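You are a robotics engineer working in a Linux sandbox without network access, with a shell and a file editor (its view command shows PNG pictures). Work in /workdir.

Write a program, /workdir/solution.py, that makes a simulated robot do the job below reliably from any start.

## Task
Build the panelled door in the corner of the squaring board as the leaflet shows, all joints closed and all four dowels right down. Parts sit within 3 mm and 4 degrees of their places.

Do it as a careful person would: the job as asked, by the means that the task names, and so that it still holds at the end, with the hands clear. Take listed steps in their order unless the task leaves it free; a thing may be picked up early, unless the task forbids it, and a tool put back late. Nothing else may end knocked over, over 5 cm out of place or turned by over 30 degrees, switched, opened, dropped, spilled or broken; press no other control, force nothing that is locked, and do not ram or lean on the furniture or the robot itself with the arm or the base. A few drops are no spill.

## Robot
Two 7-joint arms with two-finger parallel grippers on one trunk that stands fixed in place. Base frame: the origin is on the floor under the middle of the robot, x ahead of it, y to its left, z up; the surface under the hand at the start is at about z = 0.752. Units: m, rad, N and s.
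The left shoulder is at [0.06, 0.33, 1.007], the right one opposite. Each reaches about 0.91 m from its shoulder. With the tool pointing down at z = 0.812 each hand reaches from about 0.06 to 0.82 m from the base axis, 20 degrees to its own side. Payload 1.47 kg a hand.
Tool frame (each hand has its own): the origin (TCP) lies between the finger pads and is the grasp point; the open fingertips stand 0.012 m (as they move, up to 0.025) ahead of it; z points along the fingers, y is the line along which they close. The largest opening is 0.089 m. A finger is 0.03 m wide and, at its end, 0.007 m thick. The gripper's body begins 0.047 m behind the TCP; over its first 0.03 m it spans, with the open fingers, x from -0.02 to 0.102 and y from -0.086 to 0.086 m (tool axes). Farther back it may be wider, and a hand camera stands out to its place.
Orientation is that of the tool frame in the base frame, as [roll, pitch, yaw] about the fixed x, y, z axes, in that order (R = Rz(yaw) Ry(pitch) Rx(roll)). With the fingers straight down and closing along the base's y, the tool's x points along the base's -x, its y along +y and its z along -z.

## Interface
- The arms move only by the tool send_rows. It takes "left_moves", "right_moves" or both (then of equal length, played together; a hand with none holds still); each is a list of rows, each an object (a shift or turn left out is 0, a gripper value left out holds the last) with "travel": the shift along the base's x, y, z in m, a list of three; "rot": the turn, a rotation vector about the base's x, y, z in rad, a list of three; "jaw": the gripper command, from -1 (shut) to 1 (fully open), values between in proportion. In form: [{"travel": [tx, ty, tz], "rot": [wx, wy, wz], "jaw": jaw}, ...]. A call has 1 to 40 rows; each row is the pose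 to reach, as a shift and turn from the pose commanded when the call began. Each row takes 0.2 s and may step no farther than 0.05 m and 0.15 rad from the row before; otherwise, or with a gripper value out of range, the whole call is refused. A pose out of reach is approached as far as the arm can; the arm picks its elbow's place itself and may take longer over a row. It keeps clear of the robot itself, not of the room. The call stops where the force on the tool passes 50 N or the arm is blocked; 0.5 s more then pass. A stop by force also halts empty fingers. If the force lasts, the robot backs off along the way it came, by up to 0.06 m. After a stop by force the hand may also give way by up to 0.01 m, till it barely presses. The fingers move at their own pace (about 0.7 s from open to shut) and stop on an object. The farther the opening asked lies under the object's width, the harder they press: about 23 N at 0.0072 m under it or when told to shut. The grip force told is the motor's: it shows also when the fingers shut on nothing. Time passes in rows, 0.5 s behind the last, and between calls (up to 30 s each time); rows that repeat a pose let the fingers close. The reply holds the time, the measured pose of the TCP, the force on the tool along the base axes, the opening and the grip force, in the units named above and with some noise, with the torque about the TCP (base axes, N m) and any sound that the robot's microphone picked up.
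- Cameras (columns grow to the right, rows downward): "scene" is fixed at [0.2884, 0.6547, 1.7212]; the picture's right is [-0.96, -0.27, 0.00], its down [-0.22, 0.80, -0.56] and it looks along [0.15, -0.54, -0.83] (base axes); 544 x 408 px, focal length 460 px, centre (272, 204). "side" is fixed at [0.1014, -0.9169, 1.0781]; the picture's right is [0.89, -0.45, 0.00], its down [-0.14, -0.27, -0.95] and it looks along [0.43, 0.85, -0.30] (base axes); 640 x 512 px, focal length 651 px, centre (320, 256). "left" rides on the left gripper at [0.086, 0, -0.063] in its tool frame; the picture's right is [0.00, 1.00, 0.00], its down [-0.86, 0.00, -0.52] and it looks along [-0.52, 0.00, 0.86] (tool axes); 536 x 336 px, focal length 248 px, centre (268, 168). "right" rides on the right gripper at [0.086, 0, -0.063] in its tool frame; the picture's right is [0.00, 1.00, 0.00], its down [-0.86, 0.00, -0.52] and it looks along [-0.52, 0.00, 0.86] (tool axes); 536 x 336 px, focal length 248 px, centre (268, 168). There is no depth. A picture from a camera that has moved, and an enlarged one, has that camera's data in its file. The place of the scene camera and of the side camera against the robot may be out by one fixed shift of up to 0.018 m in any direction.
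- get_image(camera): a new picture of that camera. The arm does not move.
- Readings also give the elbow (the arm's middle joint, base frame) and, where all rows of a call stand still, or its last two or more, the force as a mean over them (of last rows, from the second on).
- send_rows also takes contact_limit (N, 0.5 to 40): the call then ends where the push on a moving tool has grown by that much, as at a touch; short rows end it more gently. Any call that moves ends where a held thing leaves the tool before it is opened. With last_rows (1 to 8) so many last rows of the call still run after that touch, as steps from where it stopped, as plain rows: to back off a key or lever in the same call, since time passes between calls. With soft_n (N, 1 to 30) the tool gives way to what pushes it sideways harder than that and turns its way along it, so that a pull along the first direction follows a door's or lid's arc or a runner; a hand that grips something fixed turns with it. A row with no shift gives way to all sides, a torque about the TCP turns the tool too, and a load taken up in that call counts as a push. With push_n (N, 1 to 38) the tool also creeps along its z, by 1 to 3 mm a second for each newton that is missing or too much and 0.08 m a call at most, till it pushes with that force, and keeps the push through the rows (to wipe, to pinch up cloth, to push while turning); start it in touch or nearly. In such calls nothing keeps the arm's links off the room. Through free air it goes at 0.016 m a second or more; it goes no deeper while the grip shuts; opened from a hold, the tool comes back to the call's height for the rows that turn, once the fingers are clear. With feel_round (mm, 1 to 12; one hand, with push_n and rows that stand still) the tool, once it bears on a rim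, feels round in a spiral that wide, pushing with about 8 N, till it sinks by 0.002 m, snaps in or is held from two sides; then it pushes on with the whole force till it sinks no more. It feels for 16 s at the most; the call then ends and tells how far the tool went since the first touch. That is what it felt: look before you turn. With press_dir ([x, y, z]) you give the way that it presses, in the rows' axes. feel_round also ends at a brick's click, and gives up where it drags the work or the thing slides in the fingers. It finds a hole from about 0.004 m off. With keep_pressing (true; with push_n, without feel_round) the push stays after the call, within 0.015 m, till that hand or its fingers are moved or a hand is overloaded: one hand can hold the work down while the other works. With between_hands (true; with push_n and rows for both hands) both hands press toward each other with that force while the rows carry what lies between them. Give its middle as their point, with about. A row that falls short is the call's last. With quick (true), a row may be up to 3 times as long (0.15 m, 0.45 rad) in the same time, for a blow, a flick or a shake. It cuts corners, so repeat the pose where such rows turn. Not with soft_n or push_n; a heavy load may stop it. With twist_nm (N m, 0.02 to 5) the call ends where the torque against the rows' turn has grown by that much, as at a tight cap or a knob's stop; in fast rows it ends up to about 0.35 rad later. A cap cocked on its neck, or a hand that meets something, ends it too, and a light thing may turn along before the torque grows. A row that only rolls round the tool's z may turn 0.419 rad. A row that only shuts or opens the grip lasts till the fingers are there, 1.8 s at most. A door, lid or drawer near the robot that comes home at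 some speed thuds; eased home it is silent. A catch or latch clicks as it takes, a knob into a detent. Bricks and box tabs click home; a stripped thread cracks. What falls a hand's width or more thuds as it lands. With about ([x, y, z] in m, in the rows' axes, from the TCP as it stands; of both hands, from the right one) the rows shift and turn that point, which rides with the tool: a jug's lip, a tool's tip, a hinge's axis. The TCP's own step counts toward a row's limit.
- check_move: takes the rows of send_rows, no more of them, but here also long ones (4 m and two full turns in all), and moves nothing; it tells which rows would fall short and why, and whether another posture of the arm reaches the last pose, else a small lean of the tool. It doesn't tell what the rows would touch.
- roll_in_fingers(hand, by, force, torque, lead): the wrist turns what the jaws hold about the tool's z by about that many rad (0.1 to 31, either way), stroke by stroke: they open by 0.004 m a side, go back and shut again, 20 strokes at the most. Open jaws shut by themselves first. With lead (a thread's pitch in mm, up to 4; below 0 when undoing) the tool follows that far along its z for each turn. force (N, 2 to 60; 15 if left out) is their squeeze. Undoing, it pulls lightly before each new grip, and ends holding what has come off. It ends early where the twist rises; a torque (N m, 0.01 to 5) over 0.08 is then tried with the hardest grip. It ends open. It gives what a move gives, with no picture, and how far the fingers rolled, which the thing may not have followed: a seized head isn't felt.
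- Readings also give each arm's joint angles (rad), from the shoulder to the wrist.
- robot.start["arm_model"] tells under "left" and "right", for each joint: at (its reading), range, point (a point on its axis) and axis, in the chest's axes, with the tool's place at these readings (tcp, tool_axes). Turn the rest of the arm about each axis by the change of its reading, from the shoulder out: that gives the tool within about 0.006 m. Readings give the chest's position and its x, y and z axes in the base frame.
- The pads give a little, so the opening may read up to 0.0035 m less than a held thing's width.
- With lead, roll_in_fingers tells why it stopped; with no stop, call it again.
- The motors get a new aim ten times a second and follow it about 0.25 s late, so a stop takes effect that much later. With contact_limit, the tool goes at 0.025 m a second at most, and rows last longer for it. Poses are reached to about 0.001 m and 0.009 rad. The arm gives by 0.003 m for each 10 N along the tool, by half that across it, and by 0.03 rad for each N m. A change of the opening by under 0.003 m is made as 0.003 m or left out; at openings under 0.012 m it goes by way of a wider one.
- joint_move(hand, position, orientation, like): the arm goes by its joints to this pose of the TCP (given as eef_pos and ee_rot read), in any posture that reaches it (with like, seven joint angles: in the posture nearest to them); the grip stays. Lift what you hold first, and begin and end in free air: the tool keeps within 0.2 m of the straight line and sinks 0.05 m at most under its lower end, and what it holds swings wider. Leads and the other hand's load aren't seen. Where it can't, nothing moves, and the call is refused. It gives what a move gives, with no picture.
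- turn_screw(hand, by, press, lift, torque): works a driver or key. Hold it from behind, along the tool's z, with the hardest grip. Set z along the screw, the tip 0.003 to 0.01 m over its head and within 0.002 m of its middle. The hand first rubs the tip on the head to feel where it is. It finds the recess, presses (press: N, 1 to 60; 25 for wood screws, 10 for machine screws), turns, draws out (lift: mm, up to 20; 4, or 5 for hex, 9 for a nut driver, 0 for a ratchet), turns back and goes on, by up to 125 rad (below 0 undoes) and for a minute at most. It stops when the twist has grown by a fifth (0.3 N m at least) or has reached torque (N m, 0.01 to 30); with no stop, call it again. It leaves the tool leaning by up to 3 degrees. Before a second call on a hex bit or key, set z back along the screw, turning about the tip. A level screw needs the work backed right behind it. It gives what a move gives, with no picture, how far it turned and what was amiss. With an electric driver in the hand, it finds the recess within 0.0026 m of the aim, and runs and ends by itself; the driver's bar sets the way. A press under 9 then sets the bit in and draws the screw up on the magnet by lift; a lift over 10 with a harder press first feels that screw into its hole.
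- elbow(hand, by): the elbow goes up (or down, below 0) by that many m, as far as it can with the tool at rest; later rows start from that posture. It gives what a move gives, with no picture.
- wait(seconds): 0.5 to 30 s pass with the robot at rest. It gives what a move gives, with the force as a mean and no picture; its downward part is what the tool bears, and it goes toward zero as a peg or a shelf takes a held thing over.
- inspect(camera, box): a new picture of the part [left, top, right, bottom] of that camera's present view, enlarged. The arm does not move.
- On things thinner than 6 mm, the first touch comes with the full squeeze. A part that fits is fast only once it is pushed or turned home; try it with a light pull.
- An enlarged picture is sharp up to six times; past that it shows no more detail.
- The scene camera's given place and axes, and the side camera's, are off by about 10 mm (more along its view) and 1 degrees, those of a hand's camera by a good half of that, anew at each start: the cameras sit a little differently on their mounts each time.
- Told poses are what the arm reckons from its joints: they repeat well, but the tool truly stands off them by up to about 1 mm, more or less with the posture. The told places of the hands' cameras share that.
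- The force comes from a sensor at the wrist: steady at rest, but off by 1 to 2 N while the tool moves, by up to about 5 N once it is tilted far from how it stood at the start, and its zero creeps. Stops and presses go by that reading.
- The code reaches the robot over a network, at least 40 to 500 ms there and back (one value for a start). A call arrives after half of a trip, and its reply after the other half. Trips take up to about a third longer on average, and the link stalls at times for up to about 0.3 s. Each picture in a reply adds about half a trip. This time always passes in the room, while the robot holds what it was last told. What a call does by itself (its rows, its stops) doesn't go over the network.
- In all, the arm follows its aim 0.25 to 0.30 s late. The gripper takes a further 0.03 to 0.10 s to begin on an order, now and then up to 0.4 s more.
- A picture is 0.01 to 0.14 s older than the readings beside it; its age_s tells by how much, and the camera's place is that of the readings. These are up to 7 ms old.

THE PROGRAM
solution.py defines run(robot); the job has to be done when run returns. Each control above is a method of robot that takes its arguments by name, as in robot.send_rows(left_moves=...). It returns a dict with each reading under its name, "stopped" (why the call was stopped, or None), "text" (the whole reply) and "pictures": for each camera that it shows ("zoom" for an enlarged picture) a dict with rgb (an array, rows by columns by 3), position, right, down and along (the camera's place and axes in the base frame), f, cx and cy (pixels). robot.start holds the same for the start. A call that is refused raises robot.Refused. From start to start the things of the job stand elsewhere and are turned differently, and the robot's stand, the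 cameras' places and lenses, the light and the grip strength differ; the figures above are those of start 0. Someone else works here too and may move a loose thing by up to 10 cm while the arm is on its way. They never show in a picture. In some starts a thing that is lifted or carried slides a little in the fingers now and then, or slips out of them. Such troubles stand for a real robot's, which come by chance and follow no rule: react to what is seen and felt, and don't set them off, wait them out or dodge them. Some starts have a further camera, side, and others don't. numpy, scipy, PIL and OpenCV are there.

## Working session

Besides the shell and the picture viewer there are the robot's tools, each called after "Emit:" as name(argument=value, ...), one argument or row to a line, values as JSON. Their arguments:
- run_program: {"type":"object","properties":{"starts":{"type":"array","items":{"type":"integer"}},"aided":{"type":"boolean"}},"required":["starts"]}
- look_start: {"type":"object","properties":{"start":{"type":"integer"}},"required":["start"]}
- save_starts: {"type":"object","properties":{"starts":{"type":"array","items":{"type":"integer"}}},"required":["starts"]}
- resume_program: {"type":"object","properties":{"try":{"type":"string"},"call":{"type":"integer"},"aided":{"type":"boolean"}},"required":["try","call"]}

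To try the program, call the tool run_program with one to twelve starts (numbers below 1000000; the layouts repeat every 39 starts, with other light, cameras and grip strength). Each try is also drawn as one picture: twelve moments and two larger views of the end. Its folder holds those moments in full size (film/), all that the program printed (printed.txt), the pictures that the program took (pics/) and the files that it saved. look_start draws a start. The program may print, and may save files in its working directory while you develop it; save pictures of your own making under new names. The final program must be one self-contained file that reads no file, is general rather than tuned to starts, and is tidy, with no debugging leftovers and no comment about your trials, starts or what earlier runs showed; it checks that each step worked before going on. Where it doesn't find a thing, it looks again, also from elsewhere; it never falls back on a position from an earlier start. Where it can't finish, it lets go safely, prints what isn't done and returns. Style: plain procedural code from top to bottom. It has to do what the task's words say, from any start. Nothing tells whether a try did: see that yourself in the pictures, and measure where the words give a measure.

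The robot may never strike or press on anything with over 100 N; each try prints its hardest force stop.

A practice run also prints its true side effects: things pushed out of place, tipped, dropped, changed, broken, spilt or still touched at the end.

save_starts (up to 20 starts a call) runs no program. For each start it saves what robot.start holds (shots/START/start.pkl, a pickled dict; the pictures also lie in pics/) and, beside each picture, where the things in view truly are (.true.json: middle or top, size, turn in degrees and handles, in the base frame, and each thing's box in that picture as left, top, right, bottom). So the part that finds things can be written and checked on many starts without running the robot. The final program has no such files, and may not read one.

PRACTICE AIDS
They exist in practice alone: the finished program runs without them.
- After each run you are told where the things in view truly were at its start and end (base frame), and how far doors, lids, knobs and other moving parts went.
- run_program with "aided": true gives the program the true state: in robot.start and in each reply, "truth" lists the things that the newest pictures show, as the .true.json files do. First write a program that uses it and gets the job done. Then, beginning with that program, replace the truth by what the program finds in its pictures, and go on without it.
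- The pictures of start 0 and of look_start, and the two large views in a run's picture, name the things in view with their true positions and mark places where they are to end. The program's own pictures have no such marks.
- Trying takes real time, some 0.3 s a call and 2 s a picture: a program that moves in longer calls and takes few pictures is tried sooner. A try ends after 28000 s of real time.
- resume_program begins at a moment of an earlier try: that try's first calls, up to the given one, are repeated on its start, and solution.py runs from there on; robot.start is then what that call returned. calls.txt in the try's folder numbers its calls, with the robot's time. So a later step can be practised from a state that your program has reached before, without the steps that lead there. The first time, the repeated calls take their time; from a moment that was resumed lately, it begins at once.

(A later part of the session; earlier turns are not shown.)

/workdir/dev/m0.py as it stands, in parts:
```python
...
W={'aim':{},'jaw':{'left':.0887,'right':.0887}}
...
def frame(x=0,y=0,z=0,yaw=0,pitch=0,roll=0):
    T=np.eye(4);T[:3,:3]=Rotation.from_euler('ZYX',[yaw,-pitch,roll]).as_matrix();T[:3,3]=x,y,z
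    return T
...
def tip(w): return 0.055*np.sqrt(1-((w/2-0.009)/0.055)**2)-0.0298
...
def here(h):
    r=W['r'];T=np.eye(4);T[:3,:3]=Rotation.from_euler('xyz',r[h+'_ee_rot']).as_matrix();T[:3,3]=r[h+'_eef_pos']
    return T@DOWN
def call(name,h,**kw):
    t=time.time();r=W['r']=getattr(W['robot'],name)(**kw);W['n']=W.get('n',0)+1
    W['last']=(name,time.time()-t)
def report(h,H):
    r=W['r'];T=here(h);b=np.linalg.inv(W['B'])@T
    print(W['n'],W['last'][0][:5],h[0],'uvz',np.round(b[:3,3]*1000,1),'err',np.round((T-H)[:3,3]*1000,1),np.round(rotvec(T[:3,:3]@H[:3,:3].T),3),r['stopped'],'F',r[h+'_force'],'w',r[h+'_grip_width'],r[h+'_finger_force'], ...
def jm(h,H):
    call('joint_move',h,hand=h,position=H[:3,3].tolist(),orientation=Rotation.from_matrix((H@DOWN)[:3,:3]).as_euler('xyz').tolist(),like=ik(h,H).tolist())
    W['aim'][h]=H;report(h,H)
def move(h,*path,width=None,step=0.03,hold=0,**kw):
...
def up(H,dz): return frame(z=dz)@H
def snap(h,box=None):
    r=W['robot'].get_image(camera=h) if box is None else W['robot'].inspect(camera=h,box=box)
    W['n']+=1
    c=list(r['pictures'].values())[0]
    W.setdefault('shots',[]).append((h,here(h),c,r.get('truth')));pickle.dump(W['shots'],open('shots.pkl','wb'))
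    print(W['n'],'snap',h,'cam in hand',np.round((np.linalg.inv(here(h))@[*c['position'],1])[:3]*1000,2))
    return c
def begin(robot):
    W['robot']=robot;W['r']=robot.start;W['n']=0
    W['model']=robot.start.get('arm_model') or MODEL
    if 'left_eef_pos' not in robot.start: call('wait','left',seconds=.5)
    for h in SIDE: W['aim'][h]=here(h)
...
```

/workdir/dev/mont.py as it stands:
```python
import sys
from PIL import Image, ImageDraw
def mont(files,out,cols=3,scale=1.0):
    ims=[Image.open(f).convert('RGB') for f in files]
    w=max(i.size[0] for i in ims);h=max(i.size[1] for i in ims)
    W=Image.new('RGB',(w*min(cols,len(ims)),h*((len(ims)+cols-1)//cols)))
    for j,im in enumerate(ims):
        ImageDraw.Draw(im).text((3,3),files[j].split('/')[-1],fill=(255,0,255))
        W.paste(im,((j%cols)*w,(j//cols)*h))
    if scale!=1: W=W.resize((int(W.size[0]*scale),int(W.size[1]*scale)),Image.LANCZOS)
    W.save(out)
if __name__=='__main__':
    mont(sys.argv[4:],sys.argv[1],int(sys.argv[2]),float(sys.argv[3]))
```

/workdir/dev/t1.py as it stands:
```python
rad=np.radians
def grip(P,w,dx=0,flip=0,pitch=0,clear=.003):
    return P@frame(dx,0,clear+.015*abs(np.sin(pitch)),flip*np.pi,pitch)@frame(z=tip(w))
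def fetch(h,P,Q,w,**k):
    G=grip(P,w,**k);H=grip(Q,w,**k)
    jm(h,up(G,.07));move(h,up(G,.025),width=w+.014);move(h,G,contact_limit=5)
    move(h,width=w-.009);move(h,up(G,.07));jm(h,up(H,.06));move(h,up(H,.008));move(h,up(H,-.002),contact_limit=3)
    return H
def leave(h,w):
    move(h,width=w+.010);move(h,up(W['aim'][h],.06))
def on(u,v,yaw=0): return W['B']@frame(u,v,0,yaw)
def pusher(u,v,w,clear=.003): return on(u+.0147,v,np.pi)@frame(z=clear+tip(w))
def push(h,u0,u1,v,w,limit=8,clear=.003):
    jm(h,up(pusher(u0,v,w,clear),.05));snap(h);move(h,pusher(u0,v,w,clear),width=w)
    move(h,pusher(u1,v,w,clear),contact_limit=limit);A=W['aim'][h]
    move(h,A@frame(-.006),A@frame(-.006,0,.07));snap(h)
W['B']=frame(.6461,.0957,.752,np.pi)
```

Emit:
run_program(
  starts=[0],
  aided=true,
)

```text
start 0: the program crashed; ended at 70 s after 48 calls; force stops 0; side effects: none; picture: runs/007_start0/film.png
truly, at the start (base frame, m): door stile middle [0.517, 0.17, 0.75], turned 1.0 degrees; end rail middle [0.525, 0.436, 0.75], turned 53.0 degrees; short muntin middle [0.468, -0.541, 0.75], turned -173.0 degrees; raised panel middle [0.521, -0.296, 0.75], turned -111.0 degrees; raised panel middle [0.404, -0.283, 0.75], turned -108.0 degrees; door stile middle [0.695, 0.246, 0.75], turned 1.0 degrees; end rail middle [0.381, 0.359, 0.75], turned 1.0 degrees; short muntin middle [0.545, -0.42, 0.75], turned -90.0 degrees; raised panel middle [0.478, -0.43, 0.75], turned -82.0 degrees; raised panel middle [0.388, -0.421, 0.75], turned -88.0 degrees; lock rail middle [0.62, -0.386, 0.75], turned -6.0 degrees; walnut dowel middle [0.658, 0.391, 0.771], turned -89.0 degrees; walnut dowel middle [0.702, 0.392, 0.771], turned -89.0 degrees; walnut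 dowel middle [0.659, 0.347, 0.771], turned -89.0 degrees; walnut dowel middle [0.703, 0.348, 0.771], turned -89.0 degrees; leaflet middle [0.843, -0.165, 0.873], turned -98.0 degrees
truly, at the end (base frame, m): door stile middle [0.626, -0.05, 0.762], turned -90.0 degrees; end rail middle [0.545, -0.175, 0.762], turned 90.0 degrees; short muntin middle [0.468, -0.541, 0.75], turned -173.0 degrees; raised panel middle [0.521, -0.296, 0.75], turned -111.0 degrees; raised panel middle [0.404, -0.283, 0.75], turned -108.0 degrees; door stile middle [0.695, 0.246, 0.75], turned 1.0 degrees; end rail middle [0.545, 0.075, 0.762], turned -90.0 degrees; short muntin middle [0.545, -0.42, 0.75], turned -90.0 degrees; raised panel middle [0.478, -0.43, 0.75], turned -82.0 degrees; raised panel middle [0.388, -0.421, 0.75], turned -88.0 degrees; lock rail middle [0.62, -0.386, 0.75], turned -6.0 degrees; walnut dowel middle [0.658, 0.391, 0.771], turned -89.0 degrees; walnut dowel middle [0.702, 0.392, 0.771], turned -89.0 degrees; walnut dowel middle [0.659, 0.347, 0.771], turned -89.0 degrees; walnut dowel middle [0.703, 0.348, 0.771], turned -89.0 degrees; leaflet middle [0.843, -0.165, 0.873], turned -98.0 degrees
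0.1, 0.0] w 0.04 18.3 t 58.1 real 2.4
39 send_ l uvz [ 122.7 -340.6   85. ] err [-0.2 -0.3 -0.1] [0.001 0.003 0.001] None F [0.1, 0.0, -0.8] w 0.04 18.3 t 59.3 real 2.7
40 joint l uvz [138.4 270.8  87.2] err [-0.4 -0.8  0.1] [ 0.004 -0.005 -0.004] None F [0.2, 0.1, -0.7] w 0.04 19.0 t 62.2 real 6.1
41 send_ l uvz [138.1 270.2  35.6] err [-0.1 -0.2  0.5] [-0.004  0.002 -0.002] None F [-0.4, 0.1, -0.1] w 0.04 18.9 t 63.3 real 2.2
42 send_ l uvz [138.1 270.1  26.7] err [-0.1 -0.1  1.6] [-0.002  0.002 -0.002] stopped in row 1 (left hand): the force on the tool changed by as much as was asked; the commanded pose now lies on the row's line, as far along as the tool got F [-0.4, 0.0, 0.7] w 0.04 18.6 t 64.9 real 2.3
43 snap left cam in hand [85.67 -0.43 63.97]
44 send_ l uvz [100.9 270.2  27. ] err [-7.9 -0.2  0.3] [-0.002  0.007 -0.002] stopped in row 2 (left hand): the force on the tool changed by as much as was asked; the commanded pose now lies on the row's line, as far along as the tool got F [-0.4, -0.3, 0.2] w 0.04 18.2 t 67.6 real 5.1
45 send_ l uvz [101.1 270.2  27. ] err [-0.2 -0.2  0.3] [ 0.002 -0.002 -0.002] None F [-0.1, -0.3, -0.5] w 0.0505 0.0 t 68.7 real 1.9
46 send_ l uvz [101.  270.1  86.9] err [-0.1 -0.1  0.2] [-0.001 -0.002 -0.002] None F [0.2, -0.3, 0.2] w 0.0505 0.1 t 70.1 real 1.4
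47 snap left cam in hand [ 8.553e+01 -7.000e-02  6.393e+01]
Traceback (most recent call last):
  File "solution.py", line 115, in run
    jm('left',frame(.33,.52,1.0))
    ~~^^^^^^^^^^^^^^^^^^^^^^^^^^^
  File "solution.py", line 46, in jm
    call('joint_move',h,hand=h,position=H[:3,3].tolist(),orientation=Rotation.from_matrix((H@DOWN)[:3,:3]).as_euler('xyz').tolist(),like=ik(h,H).tolist())
    ~~~~^^^^^^^^^^^^^^^^^^^^^^^^^^^^^^^^^^^^^^^^^^^^^^^^^^^^^^^^^^^^^^^^^^^^^^^^^^^^^^^^^^^^^^^^^^^^^^^^^^^^^^^^^^^^^^^^^^^^^^^^^^^^^^^^^^^^^^^^^^^^^^^^^^
  File "solution.py", line 40, in call
    t=time.time();r=W['r']=getattr(W['robot'],name)(**kw);W['n']=W.get('n',0)+1
                           ~~~~~~~~~~~~~~~~~~~~~~~~^^^^^^
Refused: it found no way there; nothing moved
```

```bash
cd /workdir; sed -e 's/stopped in row \([0-9]*\) .*tool got/STOP\1/' runs/007_start0/printed.txt | cut -c1-190; cat runs/007_start0/calls.txt | head -8; ls runs/007_start0/pics; python3 dev/mont.py pics/m0.png 3 1 $(ls runs/007_start0/pics/*left.png | tail -n +2)
```

```text
1 joint r uvz [316.1 616.1 247.7] err [ 0.  -0.4 -0.3] [ 0.002  0.004 -0.   ] None F [-0.2, 0.6, 0.4] w 0.0887 0.0 t 3.1 real 2.2
2 joint l uvz [ 246.  -254.3  197.8] err [ 0.1  0.  -0.2] [0.004 0.    0.004] None F [-0.4, 0.2, 0.2] w 0.0887 0.1 t 6.6 real 2.3
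3 joint l uvz [129.7 -75.8  85.9] err [-0.2  0.9  0.8] [-0.002 -0.002 -0.   ] None F [-0.4, 0.2, -0.2] w 0.0887 0.1 t 9.0 real 2.3
4 send_ l uvz [129.6 -74.7  40. ] err [-0.1 -0.2 -0.1] [-0.002 -0.002 -0.   ] None F [-0.1, 0.0, 0.0] w 0.0539 0.0 t 10.8 real 1.7
5 send_ l uvz [129.2 -74.6  15.6] err [ 0.3 -0.3  0.5] [-0.002 -0.002 -0.   ] None F [-0.1, -0.1, 0.1] w 0.0539 0.1 t 12.5 real 1.4
6 send_ l uvz [129.4 -74.7  15.4] err [ 0.1 -0.2  0.3] [-0.001 -0.002 -0.   ] None F [0.1, 0.1, 0.1] w 0.04 20.3 t 13.5 real 2.2
7 send_ l uvz [130.1 -74.6  85.3] err [-0.6 -0.3  0.2] [-0.002 -0.002 -0.   ] None F [-0.4, 0.2, -1.4] w 0.04 20.7 t 14.8 real 2.6
8 joint l uvz [ 50.4 151.   86.8] err [-0.4  0.  -0.3] [ 0.002 -0.002 -0.   ] None F [-0.4, -0.3, -1.0] w 0.04 20.3 t 17.1 real 4.5
9 send_ l uvz [ 49.7 150.8  35.1] err [0.3 0.2 0. ] [ 0.002 -0.002  0.002] None F [0.0, 0.4, -1.6] w 0.04 20.2 t 18.3 real 2.1
10 send_ l uvz [ 49.5 151.2  27.3] err [ 0.5 -0.2  2.2] [ 0.    -0.002  0.002] STOP1 F [0.0, -0.3, -0.6] w 0.04 20.5 t 19.8 real 3.2
11 send_ l uvz [ 50.6 144.7  27.3] err [-0.6 -5.7 -0. ] [ 0.     0.001 -0.   ] STOP1 F [0.8, -1.8, -1.7] w 0.04 20.1 t 21.1 real 2.8
12 send_ l uvz [ 49.8 144.1  27.4] err [0.2 0.6 0.1] [ 0.     0.001 -0.002] None F [-0.2, 0.4, 0.0] w 0.0496 0.1 t 22.2 real 1.3
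13 send_ l uvz [ 49.8 144.5  87.5] err [0.2 0.2 0.2] [ 0.     0.001 -0.002] None F [0.0, 0.0, -0.3] w 0.0496 0.1 t 23.4 real 1.2
14 joint l uvz [ 94.5 144.7  72.2] err [0.2 0.3 0.5] [-0.001 -0.     0.005] None F [0.1, 0.0, 0.0] w 0.0496 0.0 t 26.0 real 2.5
15 snap left cam in hand [85.9  -0.47 63.8 ]
16 send_ l uvz [ 94.8 144.8  21.7] err [-0.1  0.2  0. ] [0.    0.    0.003] None F [0.5, -0.1, -0.3] w 0.0696 0.1 t 27.7 real 1.3
17 send_ l uvz [ 54.8 145.7  20.7] err [-10.1  -0.7  -1. ] [0.    0.    0.002] STOP2 F [-1.4, 0.1, 0.2] w 0.0696 0.1 t 30.4 real 3.6
18 send_ l uvz [ 60.4 145.4  92.6] err [ 0.4 -0.4  0.9] [ 0.    -0.002  0.003] None F [0.3, 0.2, -0.1] w 0.0696 0.1 t 32.0 real 1.9
19 snap left cam in hand [ 8.563e+01 -3.000e-02  6.353e+01]
20 joint l uvz [ 265.9 -244.2   96.8] err [0.2 0.2 0.7] [ 0.003 -0.004 -0.   ] None F [0.4, 0.0, -0.1] w 0.0696 0.1 t 34.6 real 2.0
21 send_ l uvz [ 266.  -244.1   51. ] err [ 0.1  0.1 -0.1] [ 0.004  0.001 -0.001] None F [0.2, 0.2, -0.1] w 0.0536 0.2 t 35.6 real 1.0
22 send_ l uvz [ 266.2 -244.1   26. ] err [-0.1  0.1 -0.1] [ 0.004 -0.002 -0.001] None F [0.3, 0.3, 0.1] w 0.0536 0.0 t 37.2 real 1.8
23 send_ l uvz [ 266.3 -244.1   26. ] err [-0.2  0.1 -0.1] [ 0.005 -0.002 -0.001] None F [0.2, 0.5, 0.2] w 0.04 19.7 t 38.5 real 1.5
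24 send_ l uvz [ 266.5 -244.    96.6] err [-0.4 -0.   0.5] [ 0.002  0.001 -0.   ] None F [0.0, 0.1, -0.8] w 0.04 19.5 t 39.7 real 1.6
25 joint l uvz [158.1  24.3  98.4] err [-0.1 -0.3  0.3] [-0.002  0.004  0.003] None F [-0.2, 0.3, -0.6] w 0.04 20.3 t 41.8 real 2.7
26 send_ l uvz [157.9  24.7  46.7] err [ 0.1 -0.7  0.6] [ 0.    -0.003 -0.004] None F [-0.1, 0.0, -0.6] w 0.04 19.6 t 42.9 real 2.4
27 send_ l uvz [157.6  24.1  38. ] err [ 0.4 -0.1  1.9] [ 0.    -0.002 -0.004] STOP1 F [0.1, 0.0, 0.4] w 0.04 20.0 t 44.4 real 2.1
28 send_ l uvz [158.3  19.9  38. ] err [-0.3 -3.9 -0. ] [ 0.    -0.002 -0.004] STOP1 F [0.1, -0.8, 0.0] w 0.04 19.5 t 45.6 real 1.8
29 send_ l uvz [158.3  19.9  37.9] err [-0.3  0.5 -0.1] [ 0.    -0.002 -0.004] None F [0.1, -0.8, -0.1] w 0.04 20.2 t 46.5 real 1.3
30 snap left cam in hand [8.573e+01 7.000e-02 6.413e+01]
31 send_ l uvz [120.4  20.4  38. ] err [-7.4  0.  -0. ] [ 0.004  0.005 -0.001] STOP2 F [-0.4, 0.5, 0.7] w 0.04 19.8 t 49.2 real 4.4
32 send_ l uvz [120.3  20.4  38. ] err [ 0.1  0.  -0. ] [ 0.004  0.005 -0.001] None F [0.3, 0.3, -0.2] w 0.0505 0.1 t 50.2 real 1.8
33 send_ l uvz [120.2  20.6  98.7] err [ 0.2 -0.2  0.7] [ 0.002  0.002 -0.002] None F [0.2, 0.3, -0.4] w 0.0505 0.1 t 51.5 real 1.5
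34 snap left cam in hand [85.47  0.27 63.77]
35 joint l uvz [ 122.6 -341.7   85.1] err [-0.1  0.8  0. ] [-0.     0.003  0.001] None F [0.6, -0.2, -0.2] w 0.0505 0.0 t 54.0 real 2.8
36 send_ l uvz [ 122.  -340.5   40.7] err [ 0.5 -0.4  0.6] [0.002 0.001 0.001] None F [0.5, -0.3, 0.1] w 0.0545 0.1 t 55.0 real 1.3
37 send_ l uvz [ 122.5 -340.6   14.9] err [ 0.  -0.3 -0.2] [-0.     0.003  0.001] None F [0.2, 0.2, -0.3] w 0.0545 0.1 t 56.7 real 2.7
38 send_ l uvz [ 122.6 -340.6   15. ] err [-0.1 -0.3 -0.1] [-0.     0.003  0.001] None F [0.2, 0.1, 0.0] w 0.04 18.3 t 58.1 real 2.4
39 send_ l uvz [ 122.7 -340.6   85. ] err [-0.2 -0.3 -0.1] [0.001 0.003 0.001] None F [0.1, 0.0, -0.8] w 0.04 18.3 t 59.3 real 2.7
40 joint l uvz [138.4 270.8  87.2] err [-0.4 -0.8  0.1] [ 0.004 -0.005 -0.004] None F [0.2, 0.1, -0.7] w 0.04 19.0 t 62.2 real 6.1
41 send_ l uvz [138.1 270.2  35.6] err [-0.1 -0.2  0.5] [-0.004  0.002 -0.002] None F [-0.4, 0.1, -0.1] w 0.04 18.9 t 63.3 real 2.2
42 send_ l uvz [138.1 270.1  26.7] err [-0.1 -0.1  1.6] [-0.002  0.002 -0.002] STOP1 F [-0.4, 0.0, 0.7] w 0.04 18.6 t 64.9 real 2.3
43 snap left cam in hand [85.67 -0.43 63.97]
44 send_ l uvz [100.9 270.2  27. ] err [-7.9 -0.2  0.3] [-0.002  0.007 -0.002] STOP2 F [-0.4, -0.3, 0.2] w 0.04 18.2 t 67.6 real 5.1
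45 send_ l uvz [101.1 270.2  27. ] err [-0.2 -0.2  0.3] [ 0.002 -0.002 -0.002] None F [-0.1, -0.3, -0.5] w 0.0505 0.0 t 68.7 real 1.9
46 send_ l uvz [101.  270.1  86.9] err [-0.1 -0.1  0.2] [-0.001 -0.002 -0.002] None F [0.2, -0.3, 0.2] w 0.0505 0.1 t 70.1 real 1.4
47 snap left cam in hand [ 8.553e+01 -7.000e-02  6.393e+01]
Traceback (most recent call last):
  File "solution.py", line 115, in run
    jm('left',frame(.33,.52,1.0))
    ~~^^^^^^^^^^^^^^^^^^^^^^^^^^^
  File "solution.py", line 46, in jm
    call('joint_move',h,hand=h,position=H[:3,3].tolist(),orientation=Rotation.from_matrix((H@DOWN)[:3,:3]).as_euler('xyz').tolist(),like=ik(h,H).tolist())
    ~~~~^^^^^^^^^^^^^^^^^^^^^^^^^^^^^^^^^^^^^^^^^^^^^^^^^^^^^^^^^^^^^^^^^^^^^^^^^^^^^^^^^^^^^^^^^^^^^^^^^^^^^^^^^^^^^^^^^^^^^^^^^^^^^^^^^^^^^^^^^^^^^^^^^^
  File "solution.py", line 40, in call
    t=time.time();r=W['r']=getattr(W['robot'],name)(**kw);W['n']=W.get('n',0)+1
                           ~~~~~~~~~~~~~~~~~~~~~~~~^^^^^^
Refused: it found no way there; nothing moved
1 3.1 s joint_move
2 6.6 s joint_move
3 9.0 s joint_move
4 10.8 s send_rows
5 12.5 s send_rows
6 13.5 s send_rows
7 14.8 s send_rows
8 17.1 s joint_move
000_left.json
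000_left.png
000_right.json
000_right.png
000_scene.json
000_scene.png
000_side.json
000_side.png
019_left.json
019_left.png
024_left.json
024_left.png
037_left.json
037_left.png
042_left.json
042_left.png
053_left.json
053_left.png
058_left.json
058_left.png
```

View /workdir/pics/m0.png

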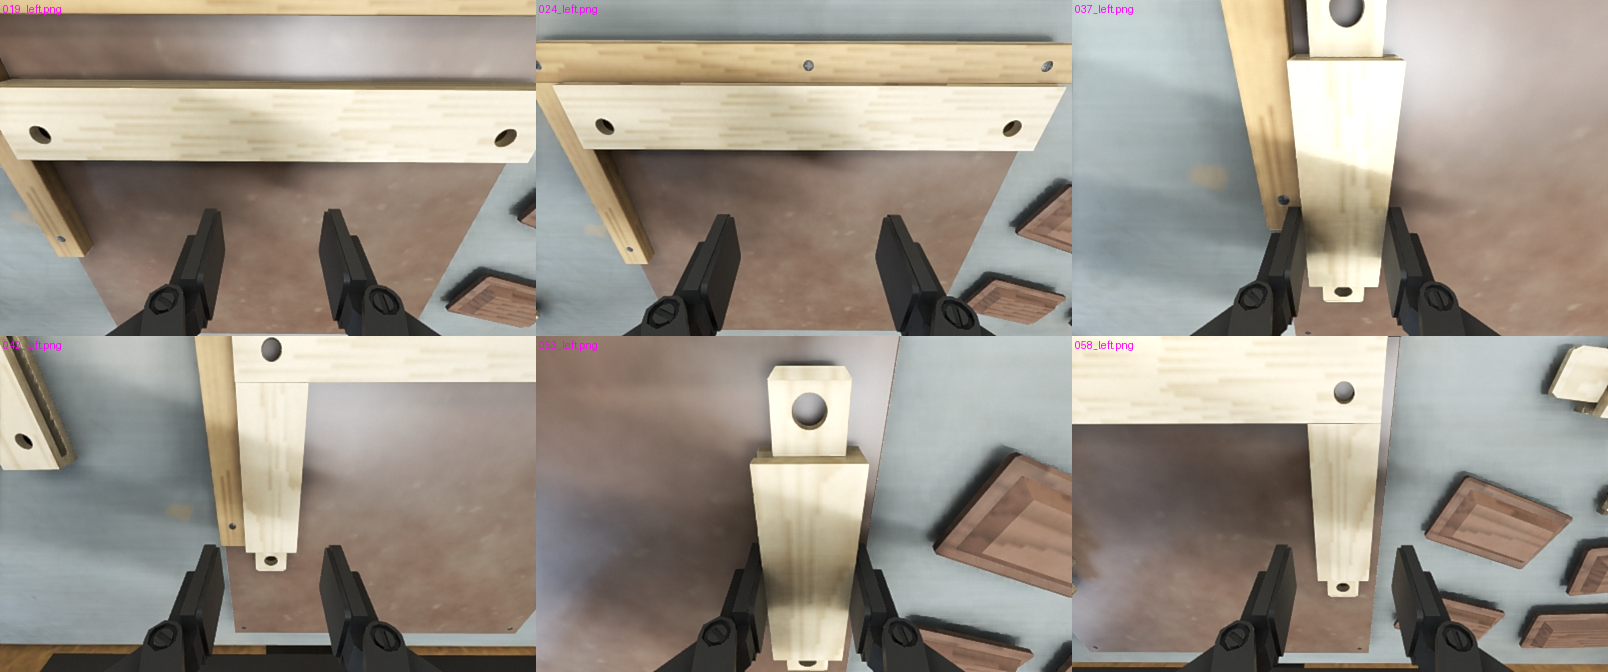

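```bash
cd /workdir; sed -i "s/report(h,H)$/report(h,H)/; s/,r\['stopped'\],'F'/,(r['stopped'] or '')[:16],'F'/" dev/m0.py; cat dev/m0.py dev/t1.py > solution.py; cat >> solution.py <<'E'
def run(robot):
    begin(robot);print(list(robot.start), os.getcwd(), os.path.exists('/workdir/dev'))
    W['jaw']['left']=.05
    jm('left',frame(.5,.2,.95))
    jm('left',frame(.33,.52,1.0))
    T=lambda x,y,a:frame(x,y,.74,rad(a))
    h='right'
    H=fetch(h,T(.6203,-.3857,83.78),on(.138,.145,np.pi),.04);snap(h)
    move(h,frame(x=.045)@W['aim'][h],contact_limit=8)
    leave(h,.04);snap(h)
    call('wait',h,seconds=.5);print((np.linalg.inv(here(h))@[*W['shots'][-1][2]['position'],1])[:3]*1000)
    V=up(on(.16,.145,np.pi),.13)
    jm(h,V);snap(h)
    F=lambda v:on(.145,v,np.pi)@frame(z=.004+tip(0))
    move(h,up(F(.10),.05),width=0.0)
    move(h,F(.10));move(h,F(.128),contact_limit=3);move(h,F(.10),up(F(.1),.04),V);snap(h)
    move(h,up(F(.19),.05));move(h,F(.19));move(h,F(.162),contact_limit=3);move(h,F(.19),up(F(.19),.04),V);snap(h)
    move(h,up(F(.22),.05));move(h,F(.22));move(h,F(.255),contact_limit=3);move(h,F(.22),up(F(.22),.04),V);snap(h)
E
```

```text
(no output)
```

Emit:
resume_program(
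  try="007_start0",
  call=47,
  aided=true,
)

```text
start 0: the program ran to its end; ended at 113 s after 33 calls; force stops 1, the hardest at 50 N; side effects: none; picture: runs/008_start0/film.png
truly, at the start (base frame, m): door stile middle [0.517, 0.17, 0.75], turned 1.0 degrees; end rail middle [0.525, 0.436, 0.75], turned 53.0 degrees; short muntin middle [0.468, -0.541, 0.75], turned -173.0 degrees; raised panel middle [0.521, -0.296, 0.75], turned -111.0 degrees; raised panel middle [0.404, -0.283, 0.75], turned -108.0 degrees; door stile middle [0.695, 0.246, 0.75], turned 1.0 degrees; end rail middle [0.381, 0.359, 0.75], turned 1.0 degrees; short muntin middle [0.545, -0.42, 0.75], turned -90.0 degrees; raised panel middle [0.478, -0.43, 0.75], turned -82.0 degrees; raised panel middle [0.388, -0.421, 0.75], turned -88.0 degrees; lock rail middle [0.62, -0.386, 0.75], turned -6.0 degrees; walnut dowel middle [0.658, 0.391, 0.771], turned -89.0 degrees; walnut dowel middle [0.702, 0.392, 0.771], turned -89.0 degrees; walnut dowel middle [0.659, 0.347, 0.771], turned -89.0 degrees; walnut dowel middle [0.703, 0.348, 0.771], turned -89.0 degrees; leaflet middle [0.843, -0.165, 0.873], turned -98.0 degrees
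truly, at the end (base frame, m): door stile middle [0.624, -0.061, 0.762], turned -89.0 degrees; end rail middle [0.544, -0.191, 0.762], turned 94.0 degrees; short muntin middle [0.468, -0.541, 0.75], turned -173.0 degrees; raised panel middle [0.521, -0.296, 0.75], turned -111.0 degrees; raised panel middle [0.404, -0.283, 0.75], turned -108.0 degrees; door stile middle [0.695, 0.246, 0.75], turned 1.0 degrees; end rail middle [0.54, 0.065, 0.762], turned -91.0 degrees; short muntin middle [0.545, -0.42, 0.75], turned -90.0 degrees; raised panel middle [0.478, -0.43, 0.75], turned -82.0 degrees; raised panel middle [0.388, -0.421, 0.75], turned -88.0 degrees; lock rail middle [0.543, -0.062, 0.762], turned -89.0 degrees; walnut dowel middle [0.658, 0.391, 0.771], turned -89.0 degrees; walnut dowel middle [0.702, 0.392, 0.771], turned -89.0 degrees; walnut dowel middle [0.659, 0.347, 0.771], turned -89.0 degrees; walnut dowel middle [0.703, 0.348, 0.771], turned -89.0 degrees; leaflet middle [0.843, -0.165, 0.873], turned -98.0 degrees
err [-0.1  0.2  2. ] [ 0.005  0.002 -0.   ] stopped in row 1 F [-0.6, 0.4, 0.5] w 0.04 20.1 t 87.5 real 2.3
11 snap right cam in hand [86.87 -0.11 63.28]
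12 send_ r uvz [ 99.6 145.5  27.2] err [-6.6 -0.5  0.1] [ 0.004  0.009 -0.   ] stopped in row 2 F [-0.5, 0.3, 0.4] w 0.04 19.7 t 90.3 real 4.8
13 send_ r uvz [ 99.6 145.3  27.3] err [ 0.  -0.3  0.2] [-0.002 -0.002 -0.   ]  F [-0.6, 0.5, 0.2] w 0.0505 0.0 t 91.4 real 1.7
14 send_ r uvz [100.2 145.4  86.4] err [-0.6 -0.4 -0.7] [-0.004 -0.002 -0.   ]  F [-1.3, 0.2, -0.5] w 0.0505 0.2 t 92.4 real 1.1
15 snap right cam in hand [87.53  0.37 64.83]
[86.62782691 -0.3293067  63.82610094]
17 joint r uvz [159.9 144.6 130. ] err [0.1 0.4 0. ] [-0.002 -0.005  0.002]  F [-0.6, 0.6, 0.1] w 0.0505 0.2 t 94.7 real 1.1
18 snap right cam in hand [8.692e+01 3.000e-02 6.317e+01]
19 send_ r uvz [145.   99.7  78.9] err [0.  0.3 0.4] [-0.002 -0.004 -0.002]  F [-0.7, 0.1, 0.3] w 0.0 14.0 t 96.1 real 1.4
20 send_ r uvz [145.   99.6  29. ] err [0.  0.4 0.5] [-0.002 -0.004 -0.002]  F [-0.6, 0.5, 0.2] w 0.0 13.9 t 97.2 real 1.4
21 send_ r uvz [145.2 127.7  28.8] err [-0.2  0.3  0.3] [-0.001 -0.004 -0.002]  F [-1.7, 1.8, -0.1] w 0.0 14.4 t 98.9 real 2.6
22 send_ r uvz [160.4 145.  130.5] err [-0.4 -0.   0.5] [ 0.001 -0.002  0.   ]  F [-0.9, -0.1, 0.3] w 0.0 14.0 t 100.8 real 2.3
23 snap right cam in hand [87.33  0.44 63.43]
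24 send_ r uvz [145.6 189.8  78.3] err [-0.6  0.2 -0.2] [-0.002  0.     0.   ]  F [-0.5, 0.2, 0.1] w 0.0 13.7 t 102.3 real 1.6
25 send_ r uvz [145.5 189.9  36.5] err [-0.5  0.1  8. ] [ 0.001 -0.     0.   ] stopped in row 2 F [-0.8, -0.1, 1.8] w 0.0 0.0 t 103.5 real 1.9
26 send_ r uvz [145.9 190.4  36.6] err [ -0.9 -28.4   8.1] [ 0.001 -0.     0.   ] stopped in row 1 F [-0.6, 0.7, 0.8] w 0.0 0.2 t 104.5 real 1.6
27 send_ r uvz [160.1 144.9 129.5] err [-0.1  0.1 -0.5] [-0.002 -0.002 -0.   ]  F [-0.7, 0.6, -0.1] w 0.0 0.1 t 106.3 real 2.2
28 snap right cam in hand [87.33  0.3  63.83]
29 send_ r uvz [145.3 219.6  77.5] err [-0.3  0.4 -1. ] [-0.001  0.002  0.   ]  F [-0.6, 0.3, 0.0] w 0.0 0.1 t 108.0 real 1.5
30 send_ r uvz [144.8 219.7  28.8] err [0.2 0.3 0.3] [-0.001  0.     0.   ]  F [-0.6, 0.3, 0.0] w 0.0 0.0 t 109.0 real 1.4
31 send_ r uvz [145.  254.8  28. ] err [ 0.   0.2 -0.5] [-0.001  0.     0.   ]  F [-1.0, 1.5, 0.4] w 0.0 0.2 t 111.0 real 2.5
32 send_ r uvz [159.4 145.  129.2] err [ 0.6 -0.  -0.8] [-0.002  0.     0.   ]  F [-0.6, 0.2, 0.0] w 0.0 0.1 t 113.3 real 2.4
33 snap right cam in hand [86.7  0.1 63.4]
```

```bash
cd /workdir; head -14 runs/008_start0/printed.txt | cut -c1-600; python3 dev/mont.py pics/m0.png 3 1 $(ls runs/008_start0/pics/*right.png | tail -n 6)
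```

```text
['stopped', 'text', 'time_s', 'left_eef_pos', 'left_ee_rot', 'left_force', 'left_moment', 'left_grip_width', 'left_finger_force', 'left_joint angles', 'left_elbow', 'right_eef_pos', 'right_ee_rot', 'right_force', 'right_moment', 'right_grip_width', 'right_finger_force', 'right_joint angles', 'right_elbow', 'chest position', 'chest axes', 'taken', 'truth', 'pictures', 'arm_model'] /workdir/runs/008_start0 True
1 joint l uvz [ 145.5 -103.6  197.5] err [ 0.6 -0.7 -0.5] [ 0.001 -0.002 -0.002]  F [-0.5, -0.3, 0.1] w 0.0505 0.1 t 73.2 real 2.9
2 joint l uvz [ 316.1 -423.8  248.5] err [ 0.  -0.5  0.5] [-0.002 -0.005 -0.002]  F [-0.1, 0.2, -0.3] w 0.0505 0.0 t 75.0 real 2.6
3 joint r uvz [ 25.6 480.7  85.1] err [0.2 0.7 0. ] [-0.    -0.001 -0.   ]  F [-0.9, 1.2, 0.5] w 0.0887 0.0 t 76.9 real 2.1
4 send_ r uvz [ 25.5 481.3  40.4] err [0.3 0.1 0.3] [ 0.001  0.001 -0.   ]  F [-0.4, 0.6, 0.5] w 0.0539 0.0 t 78.0 real 1.3
5 send_ r uvz [ 25.5 481.6  15.2] err [ 0.3 -0.2  0.1] [ 0.001  0.001 -0.   ]  F [-0.5, 0.6, 0.2] w 0.0539 0.0 t 79.7 real 1.7
6 send_ r uvz [ 25.3 481.7  15.5] err [ 0.5 -0.3  0.4] [ 0.001  0.001 -0.   ]  F [-0.1, 0.5, 0.3] w 0.04 19.8 t 80.7 real 1.9
7 send_ r uvz [ 25.8 481.1  85.3] err [0.  0.3 0.2] [ 0.001  0.001 -0.   ]  F [-0.7, 0.9, -0.8] w 0.04 19.6 t 82.0 real 2.2
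8 joint r uvz [137.7 144.9  87.1] err [0.3 0.1 0. ] [ 0.006  0.002 -0.   ]  F [-0.3, 0.3, -0.6] w 0.04 19.7 t 85.2 real 6.0
9 send_ r uvz [137.7 144.8  34.8] err [ 0.3  0.2 -0.3] [ 0.005  0.002 -0.   ]  F [-0.6, 0.7, -0.4] w 0.04 19.1 t 86.2 real 2.4
10 send_ r uvz [138.1 144.8  27.1] err [-0.1  0.2  2. ] [ 0.005  0.002 -0.   ] stopped in row 1 F [-0.6, 0.4, 0.5] w 0.04 20.1 t 87.5 real 2.3
11 snap right cam in hand [86.87 -0.11 63.28]
12 send_ r uvz [ 99.6 145.5  27.2] err [-6.6 -0.5  0.1] [ 0.004  0.009 -0.   ] stopped in row 2 F [-0.5, 0.3, 0.4] w 0.04 19.7 t 90.3 real 4.8
13 send_ r uvz [ 99.6 145.3  27.3] err [ 0.  -0.3  0.2] [-0.002 -0.002 -0.   ]  F [-0.6, 0.5, 0.2] w 0.0505 0.0 t 91.4 real 1.7
```

View /workdir/pics/m0.png

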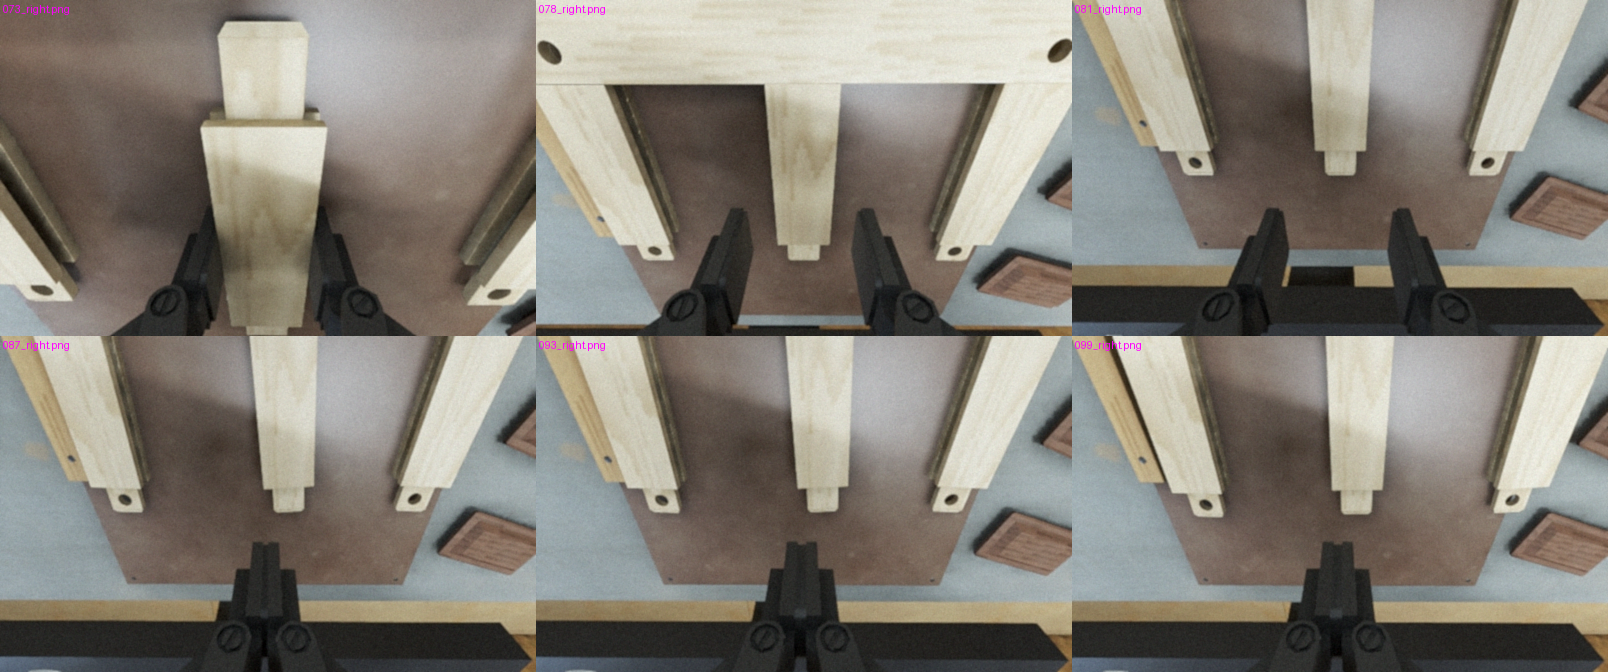

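```bash
cd /workdir; sed -n '46,66p' runs/008_start0/calls.txt; cat dev/m0.py dev/t1.py > solution.py; cat >> solution.py <<'E'
def run(robot):
    begin(robot)
    W['jaw']['right']=.05
    T=lambda x,y,a:frame(x,y,.74,rad(a))
    h='right'
    fetch(h,T(.5219,-.2953,-111.1),on(.235,.0825,-np.pi/2),.058,flip=1);snap(h);leave(h,.058)
    push(h,.272,.08,.0825,.05)
    fetch(h,T(.4048,-.2828,-108.78),on(.235,.2075,-np.pi/2),.058,flip=1);leave(h,.058)
    push(h,.272,.08,.2075,.05)
    fetch(h,T(.5455,-.4195,-89.94),on(.22,.0825,np.pi/2),.03);snap(h);leave(h,.03)
    push(h,.243,.105,.0825,.05)
    fetch(h,T(.4694,-.5408,-172.98),on(.22,.2075,np.pi/2),.03);leave(h,.03)
    push(h,.243,.105,.2075,.05)
E
```

```text
46 70.1 s send_rows
47 70.2 s get_image
48 73.2 s joint_move
49 75.0 s joint_move
50 76.9 s joint_move
51 78.0 s send_rows
52 79.7 s send_rows
53 80.7 s send_rows
54 82.0 s send_rows
55 85.2 s joint_move
56 86.2 s send_rows
57 87.5 s send_rows
58 87.6 s get_image
59 90.3 s send_rows
60 91.4 s send_rows
61 92.4 s send_rows
62 92.5 s get_image
63 93.6 s wait
64 94.7 s joint_move
65 94.8 s get_image
66 96.1 s send_rows
```

Emit:
resume_program(
  try="008_start0",
  call=62,
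  aided=true,
)

```text
start 0: the program ran to its end; ended at 201 s after 66 calls; force stops 0; side effects: none; picture: runs/009_start0/film.png
truly, at the start (base frame, m): door stile middle [0.517, 0.17, 0.75], turned 1.0 degrees; end rail middle [0.525, 0.436, 0.75], turned 53.0 degrees; short muntin middle [0.468, -0.541, 0.75], turned -173.0 degrees; raised panel middle [0.521, -0.296, 0.75], turned -111.0 degrees; raised panel middle [0.404, -0.283, 0.75], turned -108.0 degrees; door stile middle [0.695, 0.246, 0.75], turned 1.0 degrees; end rail middle [0.381, 0.359, 0.75], turned 1.0 degrees; short muntin middle [0.545, -0.42, 0.75], turned -90.0 degrees; raised panel middle [0.478, -0.43, 0.75], turned -82.0 degrees; raised panel middle [0.388, -0.421, 0.75], turned -88.0 degrees; lock rail middle [0.62, -0.386, 0.75], turned -6.0 degrees; walnut dowel middle [0.658, 0.391, 0.771], turned -89.0 degrees; walnut dowel middle [0.702, 0.392, 0.771], turned -89.0 degrees; walnut dowel middle [0.659, 0.347, 0.771], turned -89.0 degrees; walnut dowel middle [0.703, 0.348, 0.771], turned -89.0 degrees; leaflet middle [0.843, -0.165, 0.873], turned -98.0 degrees
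truly, at the end (base frame, m): door stile middle [0.624, -0.062, 0.762], turned -89.0 degrees; end rail middle [0.544, -0.192, 0.762], turned 93.0 degrees; short muntin middle [0.524, -0.155, 0.762], turned -172.0 degrees; raised panel middle [0.573, 0.002, 0.762], turned 89.0 degrees; raised panel middle [0.501, -0.271, 0.75], turned -100.0 degrees; door stile middle [0.695, 0.246, 0.75], turned 1.0 degrees; end rail middle [0.533, 0.065, 0.762], turned -92.0 degrees; short muntin middle [0.467, 0.006, 0.762], turned -75.0 degrees; raised panel middle [0.478, -0.43, 0.75], turned -82.0 degrees; raised panel middle [0.388, -0.421, 0.75], turned -88.0 degrees; lock rail middle [0.542, -0.059, 0.762], turned -92.0 degrees; walnut dowel middle [0.658, 0.391, 0.771], turned -89.0 degrees; walnut dowel middle [0.702, 0.392, 0.771], turned -89.0 degrees; walnut dowel middle [0.659, 0.347, 0.771], turned -89.0 degrees; walnut dowel middle [0.703, 0.348, 0.771], turned -89.0 degrees; leaflet middle [0.843, -0.165, 0.873], turned -98.0 degrees
3]  F [-0.5, 0.6, 0.0] w 0.0403 0.2 t 170.3 real 2.9
46 snap right cam in hand [86.47  0.11 63.57]
47 send_ r uvz [257.3  82.3  25.5] err [ 0.4  0.2 -0.3] [-0.004  0.002  0.002]  F [-0.4, 0.6, 0.3] w 0.0505 0.0 t 171.5 real 1.3
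48 send_ r uvz [205.5  82.4  25. ] err [-85.8   0.1  -0.8] [-0.004  0.002  0.003] stopped in row 3 F [-1.4, 0.6, -0.3] w 0.0499 0.1 t 174.7 real 4.9
49 send_ r uvz [211.3  82.8  96.1] err [ 0.2 -0.3  0.3] [-0.002 -0.002  0.004]  F [-0.7, 0.3, 0.6] w 0.0505 0.1 t 176.2 real 2.4
50 snap right cam in hand [8.693e+01 5.000e-02 6.313e+01]
51 joint r uvz [177.2 636.6  85.9] err [-0.5 -0.1  0. ] [ 0.006 -0.001  0.003]  F [-0.5, 0.6, -0.1] w 0.0505 0.0 t 179.3 real 2.9
52 send_ r uvz [176.3 636.4  41.8] err [0.4 0.1 0.9] [ 0.004 -0.002  0.003]  F [-0.4, 0.7, 0.2] w 0.0444 0.0 t 180.3 real 1.7
53 send_ r uvz [176.6 636.4  15.3] err [ 0.1  0.1 -0.6] [ 0.006 -0.001  0.003]  F [-0.5, 0.1, 0.2] w 0.0444 0.1 t 182.0 real 1.9
54 send_ r uvz [176.6 636.5  15.6] err [ 0.1  0.  -0.3] [ 0.004 -0.003  0.003]  F [-0.6, 0.0, 0.6] w 0.0299 18.9 t 183.0 real 1.5
55 send_ r uvz [177.  635.9  86. ] err [-0.3  0.6  0.1] [0.001 0.003 0.003]  F [-0.5, 0.5, -0.5] w 0.0299 18.6 t 184.3 real 2.6
56 joint r uvz [220.3 206.6  87.8] err [-0.3  0.9 -0.1] [0.001 0.002 0.002]  F [-0.4, 0.6, -0.2] w 0.0299 18.7 t 186.4 real 4.2
57 send_ r uvz [220.1 207.   36.1] err [-0.1  0.5  0.2] [ 0.003  0.002 -0.002]  F [-0.7, 0.2, -0.4] w 0.0299 18.6 t 187.5 real 2.0
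58 send_ r uvz [219.6 207.6  27.6] err [ 0.4 -0.1  1.7] [ 0.003  0.002 -0.002] stopped in row 1 F [-0.6, 0.4, 0.3] w 0.0299 18.2 t 188.8 real 2.1
59 send_ r uvz [219.6 207.6  27.6] err [ 0.4 -0.1 -0. ] [ 0.003  0.002 -0.002]  F [-0.6, 0.6, 0.0] w 0.0403 0.1 t 189.9 real 1.7
60 send_ r uvz [220.5 207.8  87.4] err [-0.5 -0.3 -0.2] [ 0.003  0.002 -0.002]  F [-0.7, 0.4, -0.2] w 0.0403 0.0 t 190.9 real 1.3
61 joint r uvz [257.8 207.   75.3] err [-0.1  0.5 -0.5] [-0.002  0.002  0.   ]  F [-0.4, 0.6, -0.1] w 0.0403 0.0 t 193.4 real 2.1
62 snap right cam in hand [86.77 -0.3  63.17]
63 send_ r uvz [257.1 207.5  25.6] err [ 0.6 -0.  -0.2] [-0.002  0.004 -0.002]  F [-0.6, 0.4, 0.0] w 0.0505 0.0 t 194.6 real 1.5
64 send_ r uvz [171.9 206.7  25.2] err [-52.2   0.8  -0.6] [-0.     0.002  0.002] stopped in row 4 F [-1.1, 1.9, 0.1] w 0.0499 0.0 t 199.1 real 7.2
65 send_ r uvz [178.  208.2  95.7] err [-0.1 -0.7 -0.1] [ 0.     0.002 -0.   ]  F [-0.3, 0.2, -0.5] w 0.0505 0.1 t 200.6 real 2.6
66 snap right cam in hand [87.17  0.23 63.67]
```

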